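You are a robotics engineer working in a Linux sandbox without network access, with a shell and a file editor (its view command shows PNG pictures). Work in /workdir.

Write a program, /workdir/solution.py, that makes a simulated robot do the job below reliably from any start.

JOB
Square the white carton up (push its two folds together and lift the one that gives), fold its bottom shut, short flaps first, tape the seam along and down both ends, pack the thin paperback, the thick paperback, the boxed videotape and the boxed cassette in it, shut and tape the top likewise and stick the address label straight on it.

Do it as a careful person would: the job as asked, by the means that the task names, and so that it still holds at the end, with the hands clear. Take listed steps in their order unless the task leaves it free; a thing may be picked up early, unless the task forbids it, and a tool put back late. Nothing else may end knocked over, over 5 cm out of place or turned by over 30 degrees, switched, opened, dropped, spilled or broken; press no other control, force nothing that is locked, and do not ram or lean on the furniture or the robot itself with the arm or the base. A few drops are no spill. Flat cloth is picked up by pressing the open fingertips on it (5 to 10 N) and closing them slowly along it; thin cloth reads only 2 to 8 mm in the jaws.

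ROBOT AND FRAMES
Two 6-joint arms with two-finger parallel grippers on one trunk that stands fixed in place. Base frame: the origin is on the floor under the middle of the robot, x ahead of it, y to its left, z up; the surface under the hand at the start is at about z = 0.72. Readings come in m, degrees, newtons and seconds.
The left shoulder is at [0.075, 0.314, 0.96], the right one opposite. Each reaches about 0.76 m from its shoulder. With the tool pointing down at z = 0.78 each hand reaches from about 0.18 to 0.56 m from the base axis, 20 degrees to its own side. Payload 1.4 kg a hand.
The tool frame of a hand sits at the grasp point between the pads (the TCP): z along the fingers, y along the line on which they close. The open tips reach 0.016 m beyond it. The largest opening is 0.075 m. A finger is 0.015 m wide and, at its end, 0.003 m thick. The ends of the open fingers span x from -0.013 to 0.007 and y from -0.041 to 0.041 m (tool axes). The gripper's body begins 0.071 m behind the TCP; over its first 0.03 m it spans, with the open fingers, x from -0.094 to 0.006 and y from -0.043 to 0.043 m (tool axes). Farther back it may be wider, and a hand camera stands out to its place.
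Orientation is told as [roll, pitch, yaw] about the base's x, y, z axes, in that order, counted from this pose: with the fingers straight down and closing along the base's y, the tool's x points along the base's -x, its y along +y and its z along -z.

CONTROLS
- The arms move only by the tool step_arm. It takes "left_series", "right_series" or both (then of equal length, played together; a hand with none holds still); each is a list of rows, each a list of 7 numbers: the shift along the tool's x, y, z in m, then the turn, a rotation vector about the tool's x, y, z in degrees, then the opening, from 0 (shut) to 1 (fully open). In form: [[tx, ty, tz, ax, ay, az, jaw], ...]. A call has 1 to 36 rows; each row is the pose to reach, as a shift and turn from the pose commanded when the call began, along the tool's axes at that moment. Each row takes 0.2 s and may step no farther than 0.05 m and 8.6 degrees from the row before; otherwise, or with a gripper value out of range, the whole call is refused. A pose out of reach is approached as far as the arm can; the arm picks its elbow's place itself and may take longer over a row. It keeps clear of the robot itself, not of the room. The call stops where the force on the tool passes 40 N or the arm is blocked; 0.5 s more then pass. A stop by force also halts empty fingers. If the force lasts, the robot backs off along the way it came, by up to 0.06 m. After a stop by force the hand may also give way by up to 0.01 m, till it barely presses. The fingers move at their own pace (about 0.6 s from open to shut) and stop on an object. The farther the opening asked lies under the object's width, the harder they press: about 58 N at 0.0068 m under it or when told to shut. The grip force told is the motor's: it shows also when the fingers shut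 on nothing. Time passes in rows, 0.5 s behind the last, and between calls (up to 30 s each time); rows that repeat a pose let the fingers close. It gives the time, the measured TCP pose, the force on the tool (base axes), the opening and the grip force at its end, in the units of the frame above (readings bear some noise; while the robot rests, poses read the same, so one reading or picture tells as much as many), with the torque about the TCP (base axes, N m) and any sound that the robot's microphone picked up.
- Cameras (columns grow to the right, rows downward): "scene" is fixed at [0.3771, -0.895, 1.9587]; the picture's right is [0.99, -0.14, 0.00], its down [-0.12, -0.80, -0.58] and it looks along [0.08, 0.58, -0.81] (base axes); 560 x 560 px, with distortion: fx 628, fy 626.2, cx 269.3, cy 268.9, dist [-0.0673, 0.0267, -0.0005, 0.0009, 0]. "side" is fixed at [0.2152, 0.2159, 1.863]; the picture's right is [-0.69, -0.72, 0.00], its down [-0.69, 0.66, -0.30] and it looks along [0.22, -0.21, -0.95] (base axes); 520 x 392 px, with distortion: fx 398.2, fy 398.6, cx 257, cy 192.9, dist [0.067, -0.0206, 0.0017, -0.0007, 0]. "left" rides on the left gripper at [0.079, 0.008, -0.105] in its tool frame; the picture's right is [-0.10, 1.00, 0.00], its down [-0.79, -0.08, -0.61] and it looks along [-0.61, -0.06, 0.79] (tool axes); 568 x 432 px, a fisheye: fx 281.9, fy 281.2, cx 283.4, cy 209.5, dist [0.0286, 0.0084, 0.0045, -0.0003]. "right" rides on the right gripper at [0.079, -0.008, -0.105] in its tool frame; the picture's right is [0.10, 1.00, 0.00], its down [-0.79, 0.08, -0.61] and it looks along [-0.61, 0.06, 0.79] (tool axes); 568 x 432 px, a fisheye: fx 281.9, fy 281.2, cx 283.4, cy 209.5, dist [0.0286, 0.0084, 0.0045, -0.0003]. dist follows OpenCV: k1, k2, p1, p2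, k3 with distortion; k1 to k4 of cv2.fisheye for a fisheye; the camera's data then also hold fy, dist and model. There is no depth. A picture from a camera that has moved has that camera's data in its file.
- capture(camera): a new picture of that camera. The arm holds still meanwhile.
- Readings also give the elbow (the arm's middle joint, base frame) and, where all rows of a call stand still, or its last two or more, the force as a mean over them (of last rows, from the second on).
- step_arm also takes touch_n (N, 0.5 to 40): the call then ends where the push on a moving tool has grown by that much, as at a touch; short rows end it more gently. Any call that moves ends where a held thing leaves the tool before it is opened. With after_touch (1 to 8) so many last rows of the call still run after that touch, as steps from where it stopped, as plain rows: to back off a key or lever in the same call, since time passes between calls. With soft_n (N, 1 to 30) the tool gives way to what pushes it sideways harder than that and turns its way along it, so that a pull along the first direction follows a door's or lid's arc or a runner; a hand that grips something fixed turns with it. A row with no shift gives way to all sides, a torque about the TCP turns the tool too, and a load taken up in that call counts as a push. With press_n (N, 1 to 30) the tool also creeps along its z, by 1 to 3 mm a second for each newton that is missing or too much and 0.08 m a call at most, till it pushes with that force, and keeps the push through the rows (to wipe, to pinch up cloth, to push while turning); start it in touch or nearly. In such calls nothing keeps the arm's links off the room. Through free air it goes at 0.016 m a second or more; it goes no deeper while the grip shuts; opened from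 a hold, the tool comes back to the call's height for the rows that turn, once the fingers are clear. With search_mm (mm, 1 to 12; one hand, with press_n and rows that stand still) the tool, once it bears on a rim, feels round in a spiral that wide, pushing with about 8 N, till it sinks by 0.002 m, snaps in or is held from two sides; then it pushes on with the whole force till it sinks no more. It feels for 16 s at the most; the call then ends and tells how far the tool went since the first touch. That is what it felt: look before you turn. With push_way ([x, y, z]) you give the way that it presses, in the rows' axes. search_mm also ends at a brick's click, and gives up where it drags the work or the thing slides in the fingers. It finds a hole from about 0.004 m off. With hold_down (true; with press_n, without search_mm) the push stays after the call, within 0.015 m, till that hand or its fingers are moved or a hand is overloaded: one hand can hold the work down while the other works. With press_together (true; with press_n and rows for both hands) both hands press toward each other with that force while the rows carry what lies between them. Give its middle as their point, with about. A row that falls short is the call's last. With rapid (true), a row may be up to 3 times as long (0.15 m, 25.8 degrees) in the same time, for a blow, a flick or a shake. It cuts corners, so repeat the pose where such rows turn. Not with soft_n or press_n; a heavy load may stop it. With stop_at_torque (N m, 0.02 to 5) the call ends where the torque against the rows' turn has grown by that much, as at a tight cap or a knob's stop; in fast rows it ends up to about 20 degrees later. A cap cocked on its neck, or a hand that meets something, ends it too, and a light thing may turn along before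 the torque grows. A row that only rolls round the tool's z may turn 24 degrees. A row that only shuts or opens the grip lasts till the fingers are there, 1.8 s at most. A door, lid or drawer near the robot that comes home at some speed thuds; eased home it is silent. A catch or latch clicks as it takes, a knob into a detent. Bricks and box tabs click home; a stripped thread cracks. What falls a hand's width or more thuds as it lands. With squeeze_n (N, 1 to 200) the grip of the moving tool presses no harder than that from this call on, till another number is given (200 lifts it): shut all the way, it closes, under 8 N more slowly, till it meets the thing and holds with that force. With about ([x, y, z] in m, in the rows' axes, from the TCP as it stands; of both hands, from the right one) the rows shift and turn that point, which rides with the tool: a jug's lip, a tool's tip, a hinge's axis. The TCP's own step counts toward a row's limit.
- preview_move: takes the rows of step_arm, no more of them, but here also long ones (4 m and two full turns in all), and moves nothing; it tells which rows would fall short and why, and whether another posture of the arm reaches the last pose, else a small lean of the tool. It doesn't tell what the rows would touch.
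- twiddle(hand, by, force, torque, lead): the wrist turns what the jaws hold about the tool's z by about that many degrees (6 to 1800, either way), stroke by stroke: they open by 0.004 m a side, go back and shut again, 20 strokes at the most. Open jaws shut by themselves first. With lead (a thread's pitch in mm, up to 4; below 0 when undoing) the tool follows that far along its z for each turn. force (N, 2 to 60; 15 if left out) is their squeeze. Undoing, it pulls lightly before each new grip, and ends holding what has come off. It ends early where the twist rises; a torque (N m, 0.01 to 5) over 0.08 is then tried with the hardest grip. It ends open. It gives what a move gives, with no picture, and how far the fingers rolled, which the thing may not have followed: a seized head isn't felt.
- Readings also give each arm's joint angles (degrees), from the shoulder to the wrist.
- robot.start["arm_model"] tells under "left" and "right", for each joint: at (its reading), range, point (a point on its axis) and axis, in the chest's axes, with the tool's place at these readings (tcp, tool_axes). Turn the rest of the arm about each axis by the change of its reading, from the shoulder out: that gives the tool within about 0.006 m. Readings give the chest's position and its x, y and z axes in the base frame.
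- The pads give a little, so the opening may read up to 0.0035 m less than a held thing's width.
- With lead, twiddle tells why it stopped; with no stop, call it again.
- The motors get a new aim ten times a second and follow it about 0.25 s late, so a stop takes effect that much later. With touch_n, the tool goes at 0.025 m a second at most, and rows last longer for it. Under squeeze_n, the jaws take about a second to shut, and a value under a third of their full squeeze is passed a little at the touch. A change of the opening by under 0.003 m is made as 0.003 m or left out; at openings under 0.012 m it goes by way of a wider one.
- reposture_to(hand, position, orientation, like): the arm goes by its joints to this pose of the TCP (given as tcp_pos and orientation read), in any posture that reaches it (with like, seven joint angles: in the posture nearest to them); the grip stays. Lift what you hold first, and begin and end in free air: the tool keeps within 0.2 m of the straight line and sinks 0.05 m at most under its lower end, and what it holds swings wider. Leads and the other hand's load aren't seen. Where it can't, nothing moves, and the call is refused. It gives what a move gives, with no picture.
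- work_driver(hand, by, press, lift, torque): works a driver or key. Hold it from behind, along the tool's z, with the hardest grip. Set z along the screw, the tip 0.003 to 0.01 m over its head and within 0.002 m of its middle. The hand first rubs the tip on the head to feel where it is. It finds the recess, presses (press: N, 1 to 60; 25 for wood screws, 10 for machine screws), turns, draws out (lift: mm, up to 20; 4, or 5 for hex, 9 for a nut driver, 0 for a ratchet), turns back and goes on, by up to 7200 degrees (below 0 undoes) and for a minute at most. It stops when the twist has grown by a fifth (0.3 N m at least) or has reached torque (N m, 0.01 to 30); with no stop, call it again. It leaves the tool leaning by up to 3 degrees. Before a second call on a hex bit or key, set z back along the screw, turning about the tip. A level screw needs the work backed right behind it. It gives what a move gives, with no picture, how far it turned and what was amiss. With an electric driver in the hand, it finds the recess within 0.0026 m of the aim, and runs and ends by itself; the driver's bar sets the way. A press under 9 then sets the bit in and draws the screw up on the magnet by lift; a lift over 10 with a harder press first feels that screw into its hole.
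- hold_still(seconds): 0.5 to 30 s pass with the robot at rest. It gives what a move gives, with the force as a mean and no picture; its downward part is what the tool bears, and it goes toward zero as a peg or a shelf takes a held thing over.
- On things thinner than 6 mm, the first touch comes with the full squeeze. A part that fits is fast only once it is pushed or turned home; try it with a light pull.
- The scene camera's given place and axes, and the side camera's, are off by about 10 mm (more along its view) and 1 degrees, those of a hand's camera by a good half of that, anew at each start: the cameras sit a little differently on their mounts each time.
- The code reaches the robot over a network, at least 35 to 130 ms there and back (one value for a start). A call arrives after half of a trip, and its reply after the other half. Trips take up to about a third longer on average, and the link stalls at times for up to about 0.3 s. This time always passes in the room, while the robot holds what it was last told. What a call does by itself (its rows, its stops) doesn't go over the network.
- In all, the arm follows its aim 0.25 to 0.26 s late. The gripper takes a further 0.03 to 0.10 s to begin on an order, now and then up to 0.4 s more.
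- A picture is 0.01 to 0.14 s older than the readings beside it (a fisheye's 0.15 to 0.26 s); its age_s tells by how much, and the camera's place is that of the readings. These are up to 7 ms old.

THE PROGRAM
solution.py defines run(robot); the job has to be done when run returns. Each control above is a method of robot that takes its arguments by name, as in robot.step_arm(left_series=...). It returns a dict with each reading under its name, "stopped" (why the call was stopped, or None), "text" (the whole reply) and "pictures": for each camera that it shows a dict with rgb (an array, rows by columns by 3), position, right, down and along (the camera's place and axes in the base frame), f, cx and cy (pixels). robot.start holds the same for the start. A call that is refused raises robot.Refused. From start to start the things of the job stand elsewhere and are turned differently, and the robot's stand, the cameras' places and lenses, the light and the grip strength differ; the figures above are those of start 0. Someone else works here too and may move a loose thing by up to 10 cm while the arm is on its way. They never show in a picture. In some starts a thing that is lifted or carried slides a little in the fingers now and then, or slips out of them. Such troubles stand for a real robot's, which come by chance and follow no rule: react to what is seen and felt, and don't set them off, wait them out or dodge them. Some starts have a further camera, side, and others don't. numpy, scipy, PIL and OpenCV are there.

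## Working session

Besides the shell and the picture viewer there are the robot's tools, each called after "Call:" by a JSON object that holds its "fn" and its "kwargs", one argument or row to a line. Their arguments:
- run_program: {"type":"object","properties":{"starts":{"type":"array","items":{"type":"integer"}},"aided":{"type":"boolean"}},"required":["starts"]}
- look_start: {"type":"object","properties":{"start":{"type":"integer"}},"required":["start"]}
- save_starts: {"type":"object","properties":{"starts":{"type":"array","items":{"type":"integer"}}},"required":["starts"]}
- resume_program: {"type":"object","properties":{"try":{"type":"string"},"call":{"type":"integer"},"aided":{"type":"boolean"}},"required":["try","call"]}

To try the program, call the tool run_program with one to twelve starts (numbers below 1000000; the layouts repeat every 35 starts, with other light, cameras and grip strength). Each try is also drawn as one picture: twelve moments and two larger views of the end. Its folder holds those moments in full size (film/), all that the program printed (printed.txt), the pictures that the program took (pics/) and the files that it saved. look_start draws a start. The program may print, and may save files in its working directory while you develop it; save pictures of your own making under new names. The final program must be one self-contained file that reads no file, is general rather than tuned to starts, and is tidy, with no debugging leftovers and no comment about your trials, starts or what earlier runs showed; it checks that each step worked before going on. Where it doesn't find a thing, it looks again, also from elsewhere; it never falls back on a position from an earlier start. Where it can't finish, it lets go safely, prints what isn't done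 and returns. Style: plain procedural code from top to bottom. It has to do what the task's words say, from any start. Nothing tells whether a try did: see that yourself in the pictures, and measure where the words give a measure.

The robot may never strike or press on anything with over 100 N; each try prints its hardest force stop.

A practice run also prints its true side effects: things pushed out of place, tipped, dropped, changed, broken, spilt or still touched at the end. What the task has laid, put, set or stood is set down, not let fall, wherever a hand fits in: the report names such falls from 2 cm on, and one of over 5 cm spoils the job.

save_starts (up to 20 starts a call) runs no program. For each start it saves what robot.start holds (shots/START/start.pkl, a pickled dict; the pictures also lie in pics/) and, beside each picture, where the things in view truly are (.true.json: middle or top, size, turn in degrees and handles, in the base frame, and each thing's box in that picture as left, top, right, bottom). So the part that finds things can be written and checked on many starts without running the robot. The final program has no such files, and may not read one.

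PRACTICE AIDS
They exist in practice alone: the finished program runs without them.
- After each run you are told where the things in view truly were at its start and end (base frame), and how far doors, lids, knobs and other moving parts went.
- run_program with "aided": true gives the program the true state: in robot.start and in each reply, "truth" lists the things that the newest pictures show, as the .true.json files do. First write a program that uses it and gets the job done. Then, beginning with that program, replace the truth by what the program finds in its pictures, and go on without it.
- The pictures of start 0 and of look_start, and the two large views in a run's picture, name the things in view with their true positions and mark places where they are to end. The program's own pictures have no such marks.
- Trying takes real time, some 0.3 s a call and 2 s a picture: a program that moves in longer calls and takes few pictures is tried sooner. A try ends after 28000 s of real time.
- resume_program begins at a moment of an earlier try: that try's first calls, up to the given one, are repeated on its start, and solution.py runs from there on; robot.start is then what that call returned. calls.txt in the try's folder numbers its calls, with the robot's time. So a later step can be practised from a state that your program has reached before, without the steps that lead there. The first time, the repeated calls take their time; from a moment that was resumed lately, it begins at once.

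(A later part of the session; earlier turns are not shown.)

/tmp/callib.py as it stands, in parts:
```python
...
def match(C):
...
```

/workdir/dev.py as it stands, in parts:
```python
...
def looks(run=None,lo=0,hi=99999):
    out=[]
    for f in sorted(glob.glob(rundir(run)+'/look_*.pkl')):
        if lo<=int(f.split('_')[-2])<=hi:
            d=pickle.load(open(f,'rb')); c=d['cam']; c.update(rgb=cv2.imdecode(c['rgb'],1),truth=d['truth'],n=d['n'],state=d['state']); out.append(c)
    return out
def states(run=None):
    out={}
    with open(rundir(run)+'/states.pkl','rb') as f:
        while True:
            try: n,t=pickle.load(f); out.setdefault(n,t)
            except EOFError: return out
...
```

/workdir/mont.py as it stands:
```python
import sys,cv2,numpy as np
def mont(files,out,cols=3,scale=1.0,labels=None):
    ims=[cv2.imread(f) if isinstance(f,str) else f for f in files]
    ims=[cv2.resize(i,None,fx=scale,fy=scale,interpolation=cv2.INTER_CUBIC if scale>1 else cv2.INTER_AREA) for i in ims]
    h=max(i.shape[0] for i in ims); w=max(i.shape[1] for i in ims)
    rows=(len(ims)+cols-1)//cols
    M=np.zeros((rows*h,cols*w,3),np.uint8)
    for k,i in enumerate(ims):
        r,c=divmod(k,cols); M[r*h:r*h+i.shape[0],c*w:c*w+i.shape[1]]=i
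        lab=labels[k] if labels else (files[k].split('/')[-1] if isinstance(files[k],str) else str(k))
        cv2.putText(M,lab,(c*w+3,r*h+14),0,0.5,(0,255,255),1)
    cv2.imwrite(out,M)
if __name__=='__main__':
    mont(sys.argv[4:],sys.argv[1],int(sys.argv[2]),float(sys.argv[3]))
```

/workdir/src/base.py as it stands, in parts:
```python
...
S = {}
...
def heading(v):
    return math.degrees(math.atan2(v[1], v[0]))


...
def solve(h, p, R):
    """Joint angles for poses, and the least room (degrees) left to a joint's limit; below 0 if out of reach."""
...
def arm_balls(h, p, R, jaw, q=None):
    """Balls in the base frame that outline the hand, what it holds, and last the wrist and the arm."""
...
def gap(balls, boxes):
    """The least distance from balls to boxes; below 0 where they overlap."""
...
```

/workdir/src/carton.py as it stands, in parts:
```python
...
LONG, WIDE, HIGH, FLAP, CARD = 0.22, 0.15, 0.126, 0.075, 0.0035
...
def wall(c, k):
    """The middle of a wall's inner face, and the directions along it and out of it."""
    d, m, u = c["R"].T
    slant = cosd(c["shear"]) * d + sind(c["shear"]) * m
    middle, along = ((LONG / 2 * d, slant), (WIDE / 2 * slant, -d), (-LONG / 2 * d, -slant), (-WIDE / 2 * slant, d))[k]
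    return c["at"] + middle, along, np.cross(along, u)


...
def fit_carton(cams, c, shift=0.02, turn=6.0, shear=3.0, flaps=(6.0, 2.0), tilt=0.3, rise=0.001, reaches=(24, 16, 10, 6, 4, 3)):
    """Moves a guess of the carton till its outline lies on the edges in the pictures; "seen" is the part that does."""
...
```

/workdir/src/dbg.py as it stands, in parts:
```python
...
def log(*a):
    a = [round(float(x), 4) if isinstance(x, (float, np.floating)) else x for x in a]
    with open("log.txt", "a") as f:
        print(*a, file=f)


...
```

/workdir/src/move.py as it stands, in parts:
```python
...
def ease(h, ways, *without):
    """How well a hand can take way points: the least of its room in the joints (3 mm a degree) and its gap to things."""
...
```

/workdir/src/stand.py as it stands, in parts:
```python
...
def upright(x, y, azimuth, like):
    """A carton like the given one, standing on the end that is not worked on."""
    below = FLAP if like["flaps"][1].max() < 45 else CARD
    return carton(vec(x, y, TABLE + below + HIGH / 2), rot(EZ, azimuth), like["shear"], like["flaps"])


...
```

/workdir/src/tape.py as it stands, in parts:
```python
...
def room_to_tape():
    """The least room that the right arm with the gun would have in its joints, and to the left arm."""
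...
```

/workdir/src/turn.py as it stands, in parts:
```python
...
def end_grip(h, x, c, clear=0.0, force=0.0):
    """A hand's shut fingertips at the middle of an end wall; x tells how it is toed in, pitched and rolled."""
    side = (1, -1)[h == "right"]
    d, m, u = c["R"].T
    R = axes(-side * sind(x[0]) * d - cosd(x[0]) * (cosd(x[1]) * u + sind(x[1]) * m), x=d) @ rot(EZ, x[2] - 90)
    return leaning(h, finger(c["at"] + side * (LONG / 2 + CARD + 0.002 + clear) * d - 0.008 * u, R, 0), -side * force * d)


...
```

```bash
cd /workdir; cat > exp/plugfit.py <<'E'
exec(open('/workdir/dev.py').read())
def mine(p):
    R, t = S.get("frame", (np.eye(2), 0)); return np.r_[R @ np.array(p[:2]) + t, p[2]]
def derr(c,T):
    t=T.get('white carton left wall') if T.get('white carton left wall',{}).get('fresh') else T.get('white carton right wall')
    if not t or not t['fresh']: return np.nan
    w=mine(t['centre']); k=0 if (w-c['at'])@c['R'][:,0]>0 else 2
    mid,_,o=wall(c,k); return 1000*(mid+o*CARD/2-w)@c['R'][:,0]
CASES=[]
for run in sorted(sum([glob.glob(f'/workdir/runs/{p}_*') for p in ('106','110','116')],[])):
    L=open(run+'/log.txt').read().split('\n'); seq=[]
    for l in L:
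        m=re.match(r'\s+\[(creased 2|bear|pressed|slid|plugged)\] t=\S+ n=(\d+)',l)
        if m:
            seq.append((m[1],int(m[2])))
            if m[1]=='plugged': CASES.append((run.split('/')[-1],seq[-5:])); seq=[]
def load(run,n,tag):
    C=looks(run,n-2,n)
    C=[c for c in C if c['name'] in c['state']['fixed'] or (tag=='creased 2' and c['n']==n)]
    nfix=len(C[0]['state']['fixed'])+(tag=='creased 2')
    return C[-nfix:]
if __name__=='__main__':
    V={'now':lambda top:{}, 'rigid':lambda top:dict(shear=0.2 if top else 3), 'tight':lambda top:dict(shear=0.2 if top else 2,shift=0.005,turn=2,reaches=(10,6,4,3))}
    res={}
    for run,seq in CASES[int(sys.argv[1])::2]:
        data=[(tag,load(run,n,tag)) for tag,n in seq]
        st=data[0][1][0]['state']; S.update(st); top=st['carton']['flaps'][1].max()>45
        out=f"{run} {'BT'[top]} {len(st['fixed'])}"
        for name,v in V.items():
            c=dict(st['carton'])
            if top and name!='now': c['shear']=90
            es=[]
            for tag,C in data:
                c['flaps']=C[0]['state']['carton']['flaps'].copy()
                new=fit_carton(C,c,**v(top))
                if new['seen']>0.5: c=new
                es.append(derr(c,C[-1]['truth']))
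            out+=f" | {name} "+" ".join(f"{e:3.0f}" for e in es)
            res.setdefault((name,top),[]).append(es)
        print(out,flush=True)
    pickle.dump(res,open(f'/tmp/plug{sys.argv[1]}.pkl','wb'))
E
(python3 exp/plugfit.py 0 > /tmp/p0.txt & python3 exp/plugfit.py 1 > /tmp/p1.txt; wait); cat /tmp/p0.txt /tmp/p1.txt | sort | awk '{m=0; for(i=1;i<=NF;i++) if($i ~ /^-?[0-9]+$/ && i>3 && ($i>4||$i<-4)) m=1; if(m) print}'; python3 - <<'E'
import pickle,numpy as np
R=[pickle.load(open(f'/tmp/plug{i}.pkl','rb')) for i in (0,1)]
for k in sorted(set(R[0])|set(R[1])):
    a=np.array(R[0].get(k,[])+R[1].get(k,[])); print(k,len(a),np.round(np.nanmean(a,0),1),np.round(np.nanstd(a,0),1),np.round(np.nanmax(np.abs(a),0)))
E
```

```text
Traceback (most recent call last):
  File "/workdir/exp/plugfit.py", line 28, in <module>
    out=f"{run} {'BT'[top]} {len(st['fixed'])}"
                 ~~~~^^^^^
TypeError: string indices must be integers, not 'numpy.bool'
Traceback (most recent call last):
  File "/workdir/exp/plugfit.py", line 28, in <module>
    out=f"{run} {'BT'[top]} {len(st['fixed'])}"
                 ~~~~^^^^^
TypeError: string indices must be integers, not 'numpy.bool'
Traceback (most recent call last):
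  File "<stdin>", line 2, in <module>
FileNotFoundError: [Errno 2] No such file or directory: '/tmp/plug0.pkl'
```

```bash
cd /workdir; sed -i "s/top=st\['carton'\]\['flaps'\]\[1\].max()>45/top=int(st['carton']['flaps'][1].max()>45)/" exp/plugfit.py; cat > exp/plugrun.sh <<'X'
(python3 exp/plugfit.py 0 > /tmp/p0.txt & python3 exp/plugfit.py 1 > /tmp/p1.txt; wait); cat /tmp/p0.txt /tmp/p1.txt | sort | awk '{m=0; for(i=1;i<=NF;i++) if($i ~ /^-?[0-9]+$/ && i>3 && ($i>4||$i<-4)) m=1; if(m) print}'; python3 - <<'E'
import pickle,numpy as np
R=[pickle.load(open(f'/tmp/plug{i}.pkl','rb')) for i in (0,1)]
for k in sorted(set(R[0])|set(R[1])):
    a=np.array(R[0].get(k,[])+R[1].get(k,[])); print(k,len(a),np.round(np.nanmean(a,0),1),np.round(np.nanstd(a,0),1),np.round(np.nanmax(np.abs(a),0)))
E
X
bash exp/plugrun.sh
```

```text
110_start84 T 2 | now   0  -5  -4  -5  -0 | rigid  -0  -2  -2  -4  -0 | tight  -0  -1  -1  -4  -0
116_start97 B 2 | now   0   3   6   5   7 | rigid   0   3   6   5   7 | tight   1   2   5   5   2
116_start98 T 2 | now  -3  21  21  21  -3 | rigid  -3  -5  -4  -3  -3 | tight  -3  -3  -4  -4  -3
116_start98 T 2 | now  -4  -7  -5  -5  -5 | rigid  -4  -7  -4  -5  -5 | tight  -4  -6  -5  -5  -5
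116_start99 T 2 | now  -0  -5  -6  -6  -0 | rigid  -0  -1  -0  -0  -1 | tight  -0  -1  -0  -1  -1
('now', 0) 35 [-0.9  0.1  0.5  0.3  0.2] [1.2 1.6 1.5 1.5 1.7] [3. 4. 6. 5. 7.]
('now', 1) 35 [-0.5 -0.2 -0.   0.2 -0.5] [1.2 4.1 4.  4.1 1.3] [ 4. 21. 21. 21.  5.]
('rigid', 0) 35 [-0.9  0.1  0.5  0.3  0.2] [1.2 1.6 1.5 1.5 1.7] [3. 4. 6. 5. 7.]
('rigid', 1) 35 [-0.4 -0.4 -0.1 -0.1 -0.3] [1.1 1.7 1.5 1.6 1.3] [4. 7. 4. 5. 5.]
('tight', 0) 35 [-0.8  0.3  0.6  0.5 -0.1] [1.2 1.5 1.6 1.5 1.3] [3. 4. 5. 5. 4.]
('tight', 1) 35 [-0.4 -0.3 -0.2 -0.2 -0.3] [1.1 1.5 1.5 1.6 1.3] [4. 6. 5. 5. 5.]
```

```bash
cd /workdir; cat > exp/room94.py <<'E'
exec(open('/workdir/dev.py').read())
def log(*a): print(*a)
st=states('116_start94'); S.update(st[min(k for k in st if k>=234)])
c=S['carton']; print(c['at'],heading(c['R'][:,0]),{k:S[k] for k in ('gun','board','label')},S['edge'], list(S['room']))
def room(x,y,az):
    S['carton']=upright(x,y,az,c); return room_to_tape()
for az in (125,130,135,140,145):
    print('az',az)
    for x in (0.40,0.42,0.44,0.46):
        print('  x',x,' '.join(f"{1000*room(x,y,az):4.0f}" for y in (-0.07,-0.05,-0.03,-0.01,0.01,0.03)), ' | carry ease R',' '.join(f"{1000*ease('right',[end_grip('right',(36,40,0),upright(x,y,az,c),0.02)],'carton'):4.0f}" for y in (-0.07,-0.05,-0.03,-0.01,0.01,0.03)),' L',' '.join(f"{1000*ease('left',[end_grip('left',(36,40,0),upright(x,y,az,c),0.02)],'carton'):4.0f}" for y in (-0.05,-0.01,0.03)))
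S['carton']=c
w=end_grip('right',(36,40,0),upright(0.435,-0.04,135,c),0.02); q,r=solve('right',*w[:2]); print(q,r)
for n,b in S['room'].items(): print(n,round(gap(arm_balls('right',*w,q),b),4))
print(S['room'].get('behind'))
E
python3 exp/room94.py
```

```text
[ 0.4352 -0.0489  0.8566] 125.48728893886772 {'gun': (array([ 0.3269, -0.3608,  0.72  ]), np.float64(51.690915001422965)), 'board': (array([ 0.524, -0.33 ,  0.72 ]), 2.75), 'label': (array([ 0.464, -0.403,  0.72 ]), 2.0)} 0.3200000000000002 ['table', 'trunk', 'carton', 'far', 'board', 'label', 'rack', 'thin paperback', 'thick paperback', 'boxed videotape', 'boxed cassette', 'gun']
az 125
  x 0.4   17    7   -1  -16  -29  -37  | carry ease R   48   48   48   48   48   48  L  -14  -14  -14
  x 0.42   20   11   -4  -20  -35  -48  | carry ease R   48   48   48   48   48   48  L   -3   -3   -3
  x 0.44   17   12   -3  -19  -34  -49  | carry ease R   48   48   48   48   48   48  L   16   16   16
  x 0.46   11   10    0  -14  -27  -37  | carry ease R   48   48   48   48   48   48  L   35   35   35
az 130
  x 0.4   20   19    8   -2  -10  -16  | carry ease R   48   48   48   48   48   48  L  -14  -14  -14
  x 0.42   21   20   10    1   -7  -22  | carry ease R   48   48   48   48   48   48  L  -10  -10  -10
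  x 0.44   21   21   14    6  -10  -25  | carry ease R   48   48   48   48   48   48  L    8    8    8
  x 0.46   21   21   19    6   -9  -25  | carry ease R   12   22   28   32   34   33  L   28   28   28
az 135
  x 0.4   21   20   20    5   -8  -20  | carry ease R   48   48   48   48   48   48  L  -14  -14  -14
  x 0.42   21   20   20   12    0   -9  | carry ease R   40   48   48   48   48   48  L  -13  -13  -13
  x 0.44   21   21   20   15    5   -3  | carry ease R   -4   -0    7   10   11    9  L    3    3    3
  x 0.46   -0    8   14   19    9    1  | carry ease R  -31  -29  -28  -27  -27  -28  L   22   22   22
az 140
  x 0.4   23   22   20   20    6  -10  | carry ease R   20   32   43   48   48   48  L  -14  -14  -14
  x 0.42   15   20   21   20   11   -3  | carry ease R  -14   -8   -6   -5   -5   -7  L  -14  -14  -14
  x 0.44  -30  -10   -1    4    8    5  | carry ease R  -35  -34  -33  -32  -32  -33  L   -1   -1   -1
  x 0.46  -52  -47  -43  -39  -36  -34  | carry ease R  -51  -50  -49  -48  -49  -49  L   18   18   18
az 145
  x 0.4    5   10   15   18   20   10  | carry ease R  -22  -21  -21  -21  -21  -22  L  -14  -14  -14
  x 0.42  -39  -34  -31  -21  -12   -9  | carry ease R  -38  -37  -36  -36  -37  -38  L  -14  -14  -14
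  x 0.44  -61  -57  -53  -50  -48  -47  | carry ease R  -54  -53  -53  -53  -53  -55  L   -3   -3   -3
  x 0.46  -84  -80  -76  -74  -71  -70  | carry ease R  -71  -70  -70  -70  -70  -72  L   16   16   16
[  5.3201  66.0445  40.1755  72.5357  38.0352 -52.0568] 6.4138819943165295
table 0.1251
trunk 0.0484
carton 0.0098
far 0.1318
board 0.1284
label 0.072
rack 0.481
thin paperback 0.4812
thick paperback 0.5274
boxed videotape 0.5819
boxed cassette 0.6524
gun 0.0769
None
```

```bash
cd /workdir && cat src/ORDER && wc -l src/*.py && cat src/turn.py && cat src/main.py
```

```text
base
move
cam
calib
see
carton
things
square
stand
fold
gun
tape
turn
pack
label
   213 src/base.py
    95 src/calib.py
    75 src/cam.py
   127 src/carton.py
   219 src/dbg.py
   172 src/fold.py
   163 src/gun.py
    88 src/label.py
    48 src/main.py
   266 src/move.py
   243 src/pack.py
    94 src/see.py
   270 src/square.py
   124 src/stand.py
   158 src/tape.py
   142 src/things.py
    70 src/turn.py
  2567 total


# ---------------------------------------------------------------- turning the carton between both hands

def end_grip(h, x, c, clear=0.0, force=0.0):
    """A hand's shut fingertips at the middle of an end wall; x tells how it is toed in, pitched and rolled."""
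    side = (1, -1)[h == "right"]
    d, m, u = c["R"].T
    R = axes(-side * sind(x[0]) * d - cosd(x[0]) * (cosd(x[1]) * u + sind(x[1]) * m), x=d) @ rot(EZ, x[2] - 90)
    return leaning(h, finger(c["at"] + side * (LONG / 2 + CARD + 0.002 + clear) * d - 0.008 * u, R, 0), -side * force * d)


def tipped(c, goal, tip, s, lift=0.0):
    """The standing carton, part of its way to (x, y, azimuth), where it is tipped toward the robot by an angle."""
    R = rot(EZ, (goal[2] - heading(c["R"][:, 0])) * min(1, 1.6 * s)) @ rot(c["R"][:, 0], tip * s) @ c["R"]
    at = c["at"] + (goal - c["at"]) * s * (2 - s)
    at[2] = TABLE + lift - R[2] @ vec(0, -WIDE / 2 - CARD, TABLE - c["at"][2])
    return carton(at, R, c["shear"], c["flaps"])


def best_carry(c, goal, tip, pitch, lift):
    """A place near the goal for the carton, and the two hands' grips on the way there."""
    wish, things = vec(*goal, 36, pitch, 0, 36, pitch, 0), obstacles("table", "carton")

    def merit(x):
        path = [tipped(c, x[:3], tip, s, lift) for s in (0.3, 0.6, 1)]
        least = min(0.02, min(gap(carton_balls(now), things) for now in path), x[0] - 0.1 - S["edge"], (min(x[3], x[6]) - 22) / 250)
        for h, grip in zip(HANDS, (x[3:6], x[6:])):
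            ways = [end_grip(h, grip, now) for now in path] + [end_grip(h, grip, now, 0.02) for now in (c, path[-1])]
            least = min(least, ease(h, ways, "carton"))
        return least - np.abs(x - wish) @ (0.06, 0.06, 2e-4, 1e-4, 5e-5, 3e-4, 1e-4, 5e-5, 3e-4)
    x, room = search(merit, [wish], (0.012, 0.015, 4, 4, 6, 4, 4, 6, 4), 120)
    log("   carry", np.round(x, 3), room)
    return x[:3], dict(left=x[3:6], right=x[6:])


def carry(goal, tip, pitch, lift):
    """Takes the standing carton between both hands, turns it, tips it by an angle and sets it down."""
    c = S["carton"]
    goal, grips = best_carry(c, goal, tip, pitch, lift)
    end = tipped(c, goal, tip, 1)

    def both(*steps):
        return {h: [end_grip(h, grips[h], *step) for step in steps] for h in HANDS}
    approach(**{h: ways[0] for h, ways in both((c, 0.025)).items()})
    go(**both((c, 0.004), (c,), (c, 0, 7)), step=0.007, rest=1)
    check("squeezed", HANDS)
    go(**both(*[(tipped(c, goal, tip, s, lift), 0, 7) for s in np.linspace(0, 1, 9)], (tipped(c, goal, tip, 1, -0.003), 0, 7)), step=0.015, turn=5)
    go(**both((end,), (end, 0.02)), step=0.012)
    put_carton(carton(end["at"], end["R"] * vec(-1, 1, -1), 90, c["flaps"][::-1]) if tip else end)
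    locate(*[c][:tip])
    check("carried")


def bring(wish, near=0.025, turn=4, room=lambda: 1.0):
    """Finds the standing carton, and carries it to a place unless it is near there and leaves the arms room."""
    locate()
    for k in range(3):
        goal = work_spot(S["carton"], wish)
        log("   bring", k, room())
        if not apart(S["carton"], goal, near + 0.01 * k, turn + 3 * k) and room() > 0.012 - 0.004 * k:
            return
        carry((*goal["at"][:2], heading(goal["R"][:, 0])), 0, 40, 0.003)


def lay_down():
    bring(WORK, 0.04, 10)
    carry((0.45, 0, 90), 90, 76, 0.014)
    if S["carton"]["R"][2, 2] > 0.5:
        raise Again("the carton is not turned over")


# ---------------------------------------------------------------- the job

def shut_and_tape(end, depth):
    return [(f"crease the near {end} flap", crease_near_flap), (f"fold the short {end} flaps", lambda: fold_three_flaps(depth)),
            (f"fold the long {end} flaps", crease_last_flap), (f"tape the {end}", tape_seam)]


STEPS = [("find the things", find_things), ("square the carton up", square_up), ("stand the carton bottom up", stand_up),
         *shut_and_tape("bottom", 0.024), ("lay the carton down", lay_down), ("stand the carton on its bottom", stand_up),
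         *[(f"pack the {name}", pack_next) for name in ITEMS], *shut_and_tape("top", 0.012),
         ("put the tape gun back", return_gun), ("stick the label on", stick_label)]


def attempt(step):
    """Does a step, and begins it anew as long as that may help."""
    for tries_left in (3, 2, 1, 0):
        try:
            return step()
        except Again as why:
            log("   AGAIN", why)
            if not tries_left:
                raise
            withdraw()


def give_up():
    """Sets down what the hands hold, and takes them clear."""
    for step in (withdraw, return_item, lambda: "gun's place" in S and return_gun(), lambda: aside(*HANDS)):
        try:
            step()
        except (Trouble, S["robot"].Refused) as why:
            print(f"While letting go: {why}.")


def run(robot):
    begin(robot)
    for k, (name, step) in enumerate(STEPS):
        if skip(k): continue
        try:
            attempt(step)
        except (Trouble, robot.Refused) as why:
            log("   TROUBLE", why)
            print(f"Stopped: {why}. Not done: {', '.join(name for name, _ in STEPS[k:])}.")
            return give_up()
        passed(k, name)
    print("The carton is packed, taped and labelled.")
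```

```bash
cd /workdir && cat src/carton.py && cat src/stand.py
```

```text
# ---------------------------------------------------------------- the carton

LONG, WIDE, HIGH, FLAP, CARD = 0.22, 0.15, 0.126, 0.075, 0.0035


def carton(at, R, shear=90.0, flaps=None):
    """A carton's state. R's columns run along the seam, across it and out of the end that is worked on.
    Walls and flaps 0 and 2 are the short ones; flaps[0] are at that end; a flap is shut at 90 degrees."""
    return dict(at=np.array(at, float), R=R, shear=shear, flaps=np.zeros((2, 4)) if flaps is None else np.array(flaps, float))


def lying(centre, yaw, shear):
    d = rot(EZ, yaw) @ EX
    return carton(vec(*centre[:2], TABLE + CARD + WIDE / 2 * sind(shear)), np.column_stack([d, EZ, np.cross(d, EZ)]), shear)


def wall(c, k):
    """The middle of a wall's inner face, and the directions along it and out of it."""
    d, m, u = c["R"].T
    slant = cosd(c["shear"]) * d + sind(c["shear"]) * m
    middle, along = ((LONG / 2 * d, slant), (WIDE / 2 * slant, -d), (-LONG / 2 * d, -slant), (-WIDE / 2 * slant, d))[k]
    return c["at"] + middle, along, np.cross(along, u)


def flap(c, k, angle, end=0):
    """The middle of a flap's hinge, and the directions along the hinge, up the flap and out of its outer face."""
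    middle, along, out = wall(c, k)
    u = c["R"][:, 2] * (1, -1)[end]
    hinge = middle + u * (HIGH / 2 - (CARD, 0)[k % 2])
    return hinge, along, cosd(angle) * u - sind(angle) * out, cosd(angle) * out + sind(angle) * u


def panels(c):
    """The four walls and the eight flaps as boxes."""
    boxes = []
    for k in range(4):
        middle, along, out = wall(c, k)
        boxes.append(box(middle + out * CARD / 2, ((WIDE, LONG)[k % 2], HIGH, CARD), np.column_stack([along, c["R"][:, 2], out])))
    for end, k in np.ndindex(2, 4):
        hinge, along, up, out = flap(c, k, c["flaps"][end, k], end)
        boxes.append(box(hinge + up * FLAP / 2 + out * CARD / 2, ((WIDE - 0.006, LONG)[k % 2], FLAP, CARD), np.column_stack([along, up, out])))
    return boxes


def rims(c):
    """Points round both faces of all panels."""
    t = np.linspace(-1, 1, 9)[:-1] + 0.125
    ring = np.r_[np.c_[t, -np.ones(8)], np.c_[np.ones(8), t], np.c_[-t, np.ones(8)], np.c_[-np.ones(8), -t]]
    ring = np.array([np.c_[ring, np.full(32, side)] for side in (-1, 1)])
    return np.concatenate([centre + (ring * half) @ R.T for centre, half, R in panels(c)])


def card_paint(cam):
    """How much the pixels of a picture look like white card, lit or in shade."""
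    if "card" not in cam:
        colour = np.log(cam["rgb"].astype(np.float32) + 8) - S[cam["name"]].get("cast", 0)
        r, g, b = np.float32(colour).transpose(2, 0, 1)
        tint = np.maximum(np.maximum(g, b) - r, r - b)
        cam["card"] = np.clip((0.42 - tint) / 0.34, 0, 1) * np.clip((np.minimum(r, b) - 3.9) / 1.2, 0, 1)
    return cam["card"]


def outline(cam, c):
    """Which rim points lie on the carton's outline in a picture, and the outline's outward normals there."""
    px = project(cam, rims(c)).reshape(-1, 4, 8, 2)
    along = np.gradient(px, axis=2)
    corners = px[:, :, :1] - along[:, :, :1] / 2
    mask = np.zeros(np.array(cam["hidden"].shape) * 2, np.uint8)
    for face in np.concatenate([corners, px], 2).reshape(len(px), -1, 2):
        cv2.fillPoly(mask, [np.int32(face * 32 + 8)], 1, shift=4)
    mask = cv2.morphologyEx(mask, cv2.MORPH_CLOSE, np.ones((9, 9), np.uint8))
    px, along = px.reshape(-1, 2), along.reshape(-1, 2)
    normal = along[:, ::-1] * vec(1, -1) / (np.linalg.norm(along, axis=1, keepdims=True) + 1e-9)
    probes = px[:, None] + normal[:, None] * vec(-5, -0.9, 0.9, 5)[:, None]
    inside = cv2.remap(mask, *np.float32(probes * 2 + 0.5).transpose(2, 0, 1), cv2.INTER_NEAREST) > 0
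    side = 1 * (inside[:, 1] & ~inside[:, 2:].any(1)) - 1 * (inside[:, 2] & ~inside[:, :2].any(1))
    which = np.flatnonzero((side != 0) & sample(cam, cam["hidden"], probes)[1].all(1))
    return which, normal[which] * side[which, None]


def varied(c, x):
    return carton(c["at"] + x[:3], turned(x[3:6]) @ c["R"], c["shear"] + x[6], c["flaps"] + x[7:].reshape(2, 4))


def fit_carton(cams, c, shift=0.02, turn=6.0, shear=3.0, flaps=(6.0, 2.0), tilt=0.3, rise=0.001, reaches=(24, 16, 10, 6, 4, 3)):
    """Moves a guess of the carton till its outline lies on the edges in the pictures; "seen" is the part that does."""
    prior = np.r_[shift, shift, rise, tilt, tilt, turn, shear, (np.zeros((4, 2)) + flaps).T.ravel()]
    x, seen = np.zeros(15), 0.0
    for reach in reaches:
        now, found, offsets = varied(c, x), [], np.arange(-reach - 2, reach + 3)
        points = rims(now).reshape(-1, 3)
        for cam in cams:
            which, normal = outline(cam, now)
            if len(which):
                px = project(cam, points[which])
                values, clear = sample(cam, card_paint(cam), px[:, None] + normal[:, None] * offsets[:, None])
                drop = (values[:, :-2] - values[:, 2:]) * (clear[:, :-2] & clear[:, 2:])
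                best = 1 + (drop * np.exp(-0.7 * (offsets[1:-1] / reach) ** 2))[:, 1:-1].argmax(1)
                before, peak, after = (drop[np.arange(len(px)), best + i] for i in (-1, 0, 1))
                offset = offsets[best + 1] + np.clip((after - before) / (4 * peak - 2 * before - 2 * after + 1e-6), -1, 1)
                found.append((cam, which, normal, (px * normal).sum(1) + offset, peak > 0.12))
        if not found:
            break

        def errors(x):
            points = rims(varied(c, x)).reshape(-1, 3)
            return np.concatenate([np.where(edge, (project(cam, points[which]) * normal).sum(1) - there, 99)
                                   for cam, which, normal, there, edge in found])
        x = robust_step(errors, x, prior, 0.4 * reach)
        seen = float(np.mean(np.abs(errors(x)) < 1.5))
    return dict(varied(c, x), seen=seen)


def search_carton(cams, c):
    """The best fit of the carton from the places, up to a hand's length away, at which its rims lie most on white card."""
    points, steps = 0.94 * (rims(c)[:, ::5].reshape(-1, 3) - c["at"]), np.arange(-14, 15) / 100
    shifts = (steps[:, None, None] * EX + steps[:, None] * EY).reshape(-1, 3)
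    guesses = []
    for turn in range(-45, 46, 6):
        table = c["at"] + shifts[:, None] + points @ rot(EZ, turn).T
        samples = [sample(cam, np.minimum(card_paint(cam), 0.5), project(cam, table)) for cam in cams]
        white = sum(np.where(seen, values, 0.4).mean(1) for values, seen in samples)
        guesses.append((white.max(), dict(c, at=c["at"] + shifts[white.argmax()], R=rot(EZ, turn) @ c["R"])))
    fits = [fit_carton(cams, guess) for _, guess in sorted(guesses, key=lambda g: -g[0])[:3]]
    return max(fits, key=lambda fit: fit["seen"])


# ---------------------------------------------------------------- keeping track of the carton

WORK, TAPING, FACING = (0.44, -0.03, 130), (0.435, -0.04, 135), (0.41, -0.02, 86)


def apart(a, b, near, turn):
    """Whether two states of the carton differ by more than a distance or a turn."""
    return np.linalg.norm(a["at"] - b["at"]) > near or abs(wrapped(heading(a["R"][:, 0]) - heading(b["R"][:, 0]))) > turn


def best_fit(cams, guesses, **freedom):
    """The guess that fits the pictures best, near by or else farther off."""
    fits = [fit_carton(cams, guesses[0], **freedom)]
    if fits[0]["seen"] < 0.65:
        fits += [search_carton(cams, guess) for guess in guesses]
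    return max(fits, key=lambda fit: fit["seen"])


def watch(*hands, flaps=None):
    """Looks at the carton without moving, and tells whether it is where it was."""
    old = S["carton"]
    if flaps is not None:
        old["flaps"][0] = flaps
    new = best_fit(pictures(*hands), [old])
    if new["seen"] > 0.5:
        put_carton(new)
    return new["seen"] > 0.4 and not apart(old, new, 0.014, 6)


def locate(*others):
    """Takes both hands aside and finds the carton, as it was last told or as one of the other guesses."""
    guesses = [S["carton"], *others]
    aside(*HANDS)
    cams = pictures(*HANDS)
    for sideways in (0, 25, -25, None):
        c = best_fit(cams, guesses, shift=0.03, turn=10, shear=6)
        if c["seen"] > 0.45:
            S["cams"] = cams
            return put_carton(c)
        if sideways is None:
            raise Trouble("the carton is not found")
        log("   locate again", c["seen"])
        cams = []
        for h in HANDS:
            cams.append(view(h, guesses[0]["at"], sideways, 0.34))
            aside(h)
        cams += pictures()


def approach(**ways):
    """Takes hands to way points by the carton, and makes sure that it is still there."""
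    for h, way in ways.items():
        travel(h, way)
    old = S["carton"]
    if not watch(*[h for h in HANDS if h not in ways]):
        raise Again("the carton was moved")
    put_carton(old)


# ---------------------------------------------------------------- standing the carton up

def upright(x, y, azimuth, like):
    """A carton like the given one, standing on the end that is not worked on."""
    below = FLAP if like["flaps"][1].max() < 45 else CARD
    return carton(vec(x, y, TABLE + below + HIGH / 2), rot(EZ, azimuth), like["shear"], like["flaps"])


def carton_balls(c):
    return np.c_[rims(c).reshape(-1, 3)[::3], np.zeros(256)]


def work_spot(c, wish=WORK):
    """The carton standing where both hands can work on it."""
    things = obstacles("table", "carton")

    def merit(x):
        return min(gap(carton_balls(upright(*x, c)), things), 0.025) - np.abs(x - wish) @ (0.3, 0.2, 0.002)
    return upright(*search(merit, [wish], (0.01, 0.015, 2), 40)[0], c)


def stand_up():
    """Takes the lying carton by its upper long flap, carries it hanging, sets its far edge down and tips it over that edge."""
    locate()
    c = S["carton"]
    goal = work_spot(c)
    turn = wrapped(heading(-goal["R"][:, 0]) - heading(c["R"][:, 0]))
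    foot = vec(0, -WIDE / 2 - CARD, TABLE - goal["at"][2])
    first, last = c["at"] + c["R"] @ foot, goal["at"] + goal["R"] @ (foot * vec(1, -1, 1))

    def posed(tilt, bend=0.0):
        s = min(1.0, tilt / 55)
        R = rot(EZ, turn * s * s) @ rot(c["R"][:, 0], -tilt) @ c["R"]
        edge = first + (last - first) * s * (2 - s) + np.interp(tilt, (0, 25, 55, 62), (0, 0.015, 0.012, 0.001)) * EZ
        return carton(edge - R @ foot, R, c["shear"], c["flaps"] + np.array([[0, -bend * (1 - s), 0, 0], [0] * 4]))

    def grip(x, tilt):
        now = posed(tilt, x[2])
        hinge, along, up, out = flap(now, 1, now["flaps"][0, 1])
        return hinge + 0.045 * up + x[0] * along + out * CARD / 2, axes(-cosd(x[1]) * up - sind(x[1]) * along, y=out), 0.0

    def before(x, back):
        p, R, _ = grip(x, 0)
        return p - 0.018 * R[:, 1] - back * R[:, 2], R, 1.0

    def merit(x):
        ways = [before(x, 0.07)] + [grip(x, tilt) for tilt in (0, 30, 55, 90)]
        return min(ease("left", ways, "carton"), 0.025) - np.abs(x - (0.03, 40, 28)) @ (0.1, 2e-4, 4e-4)
    x, room = search(merit, [(0.03, 40, 28)], (0.015, 8, 4), 40)
    log("   stand", x, room, goal["at"], heading(goal["R"][:, 0]), min(gap(carton_balls(posed(t)), obstacles("table", "carton")) for t in range(0, 91, 6)))
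    approach(left=before(x, 0.08))
    go(left=before(x, 0), right=(S["right"]["aim"][0] + vec(0, -0.17, 0.04),), step=0.015, rest=1)
    p, R, _ = grip(x, 0)
    go(left=[(p - share * 0.018 * R[:, 1], R, jaw) for share, jaw in ((0.6, 0.6), (0.3, 0.3), (0, 0.1), (0, 0))], rest=2, squeeze_n=200)
    log("   width", S["left"]["width"])
    go(left=[grip(x, tilt) for tilt in (10, 20, 30, 40, 48, 55, 62, 70, 80, 90)], step=0.02, turn=5, rest=2)
    p, R, _ = grip(x, 90)
    go(left=[(p, R, 0.2), (p, R, 0.4), (p, R, 0.4), (p - 0.08 * R[:, 2],)], step=0.02)
    put_carton(goal)
    locate(c)
    check("stood")
    if S["carton"]["R"][2, 2] < 0.9:
        raise Again("the carton is not stood up")
```

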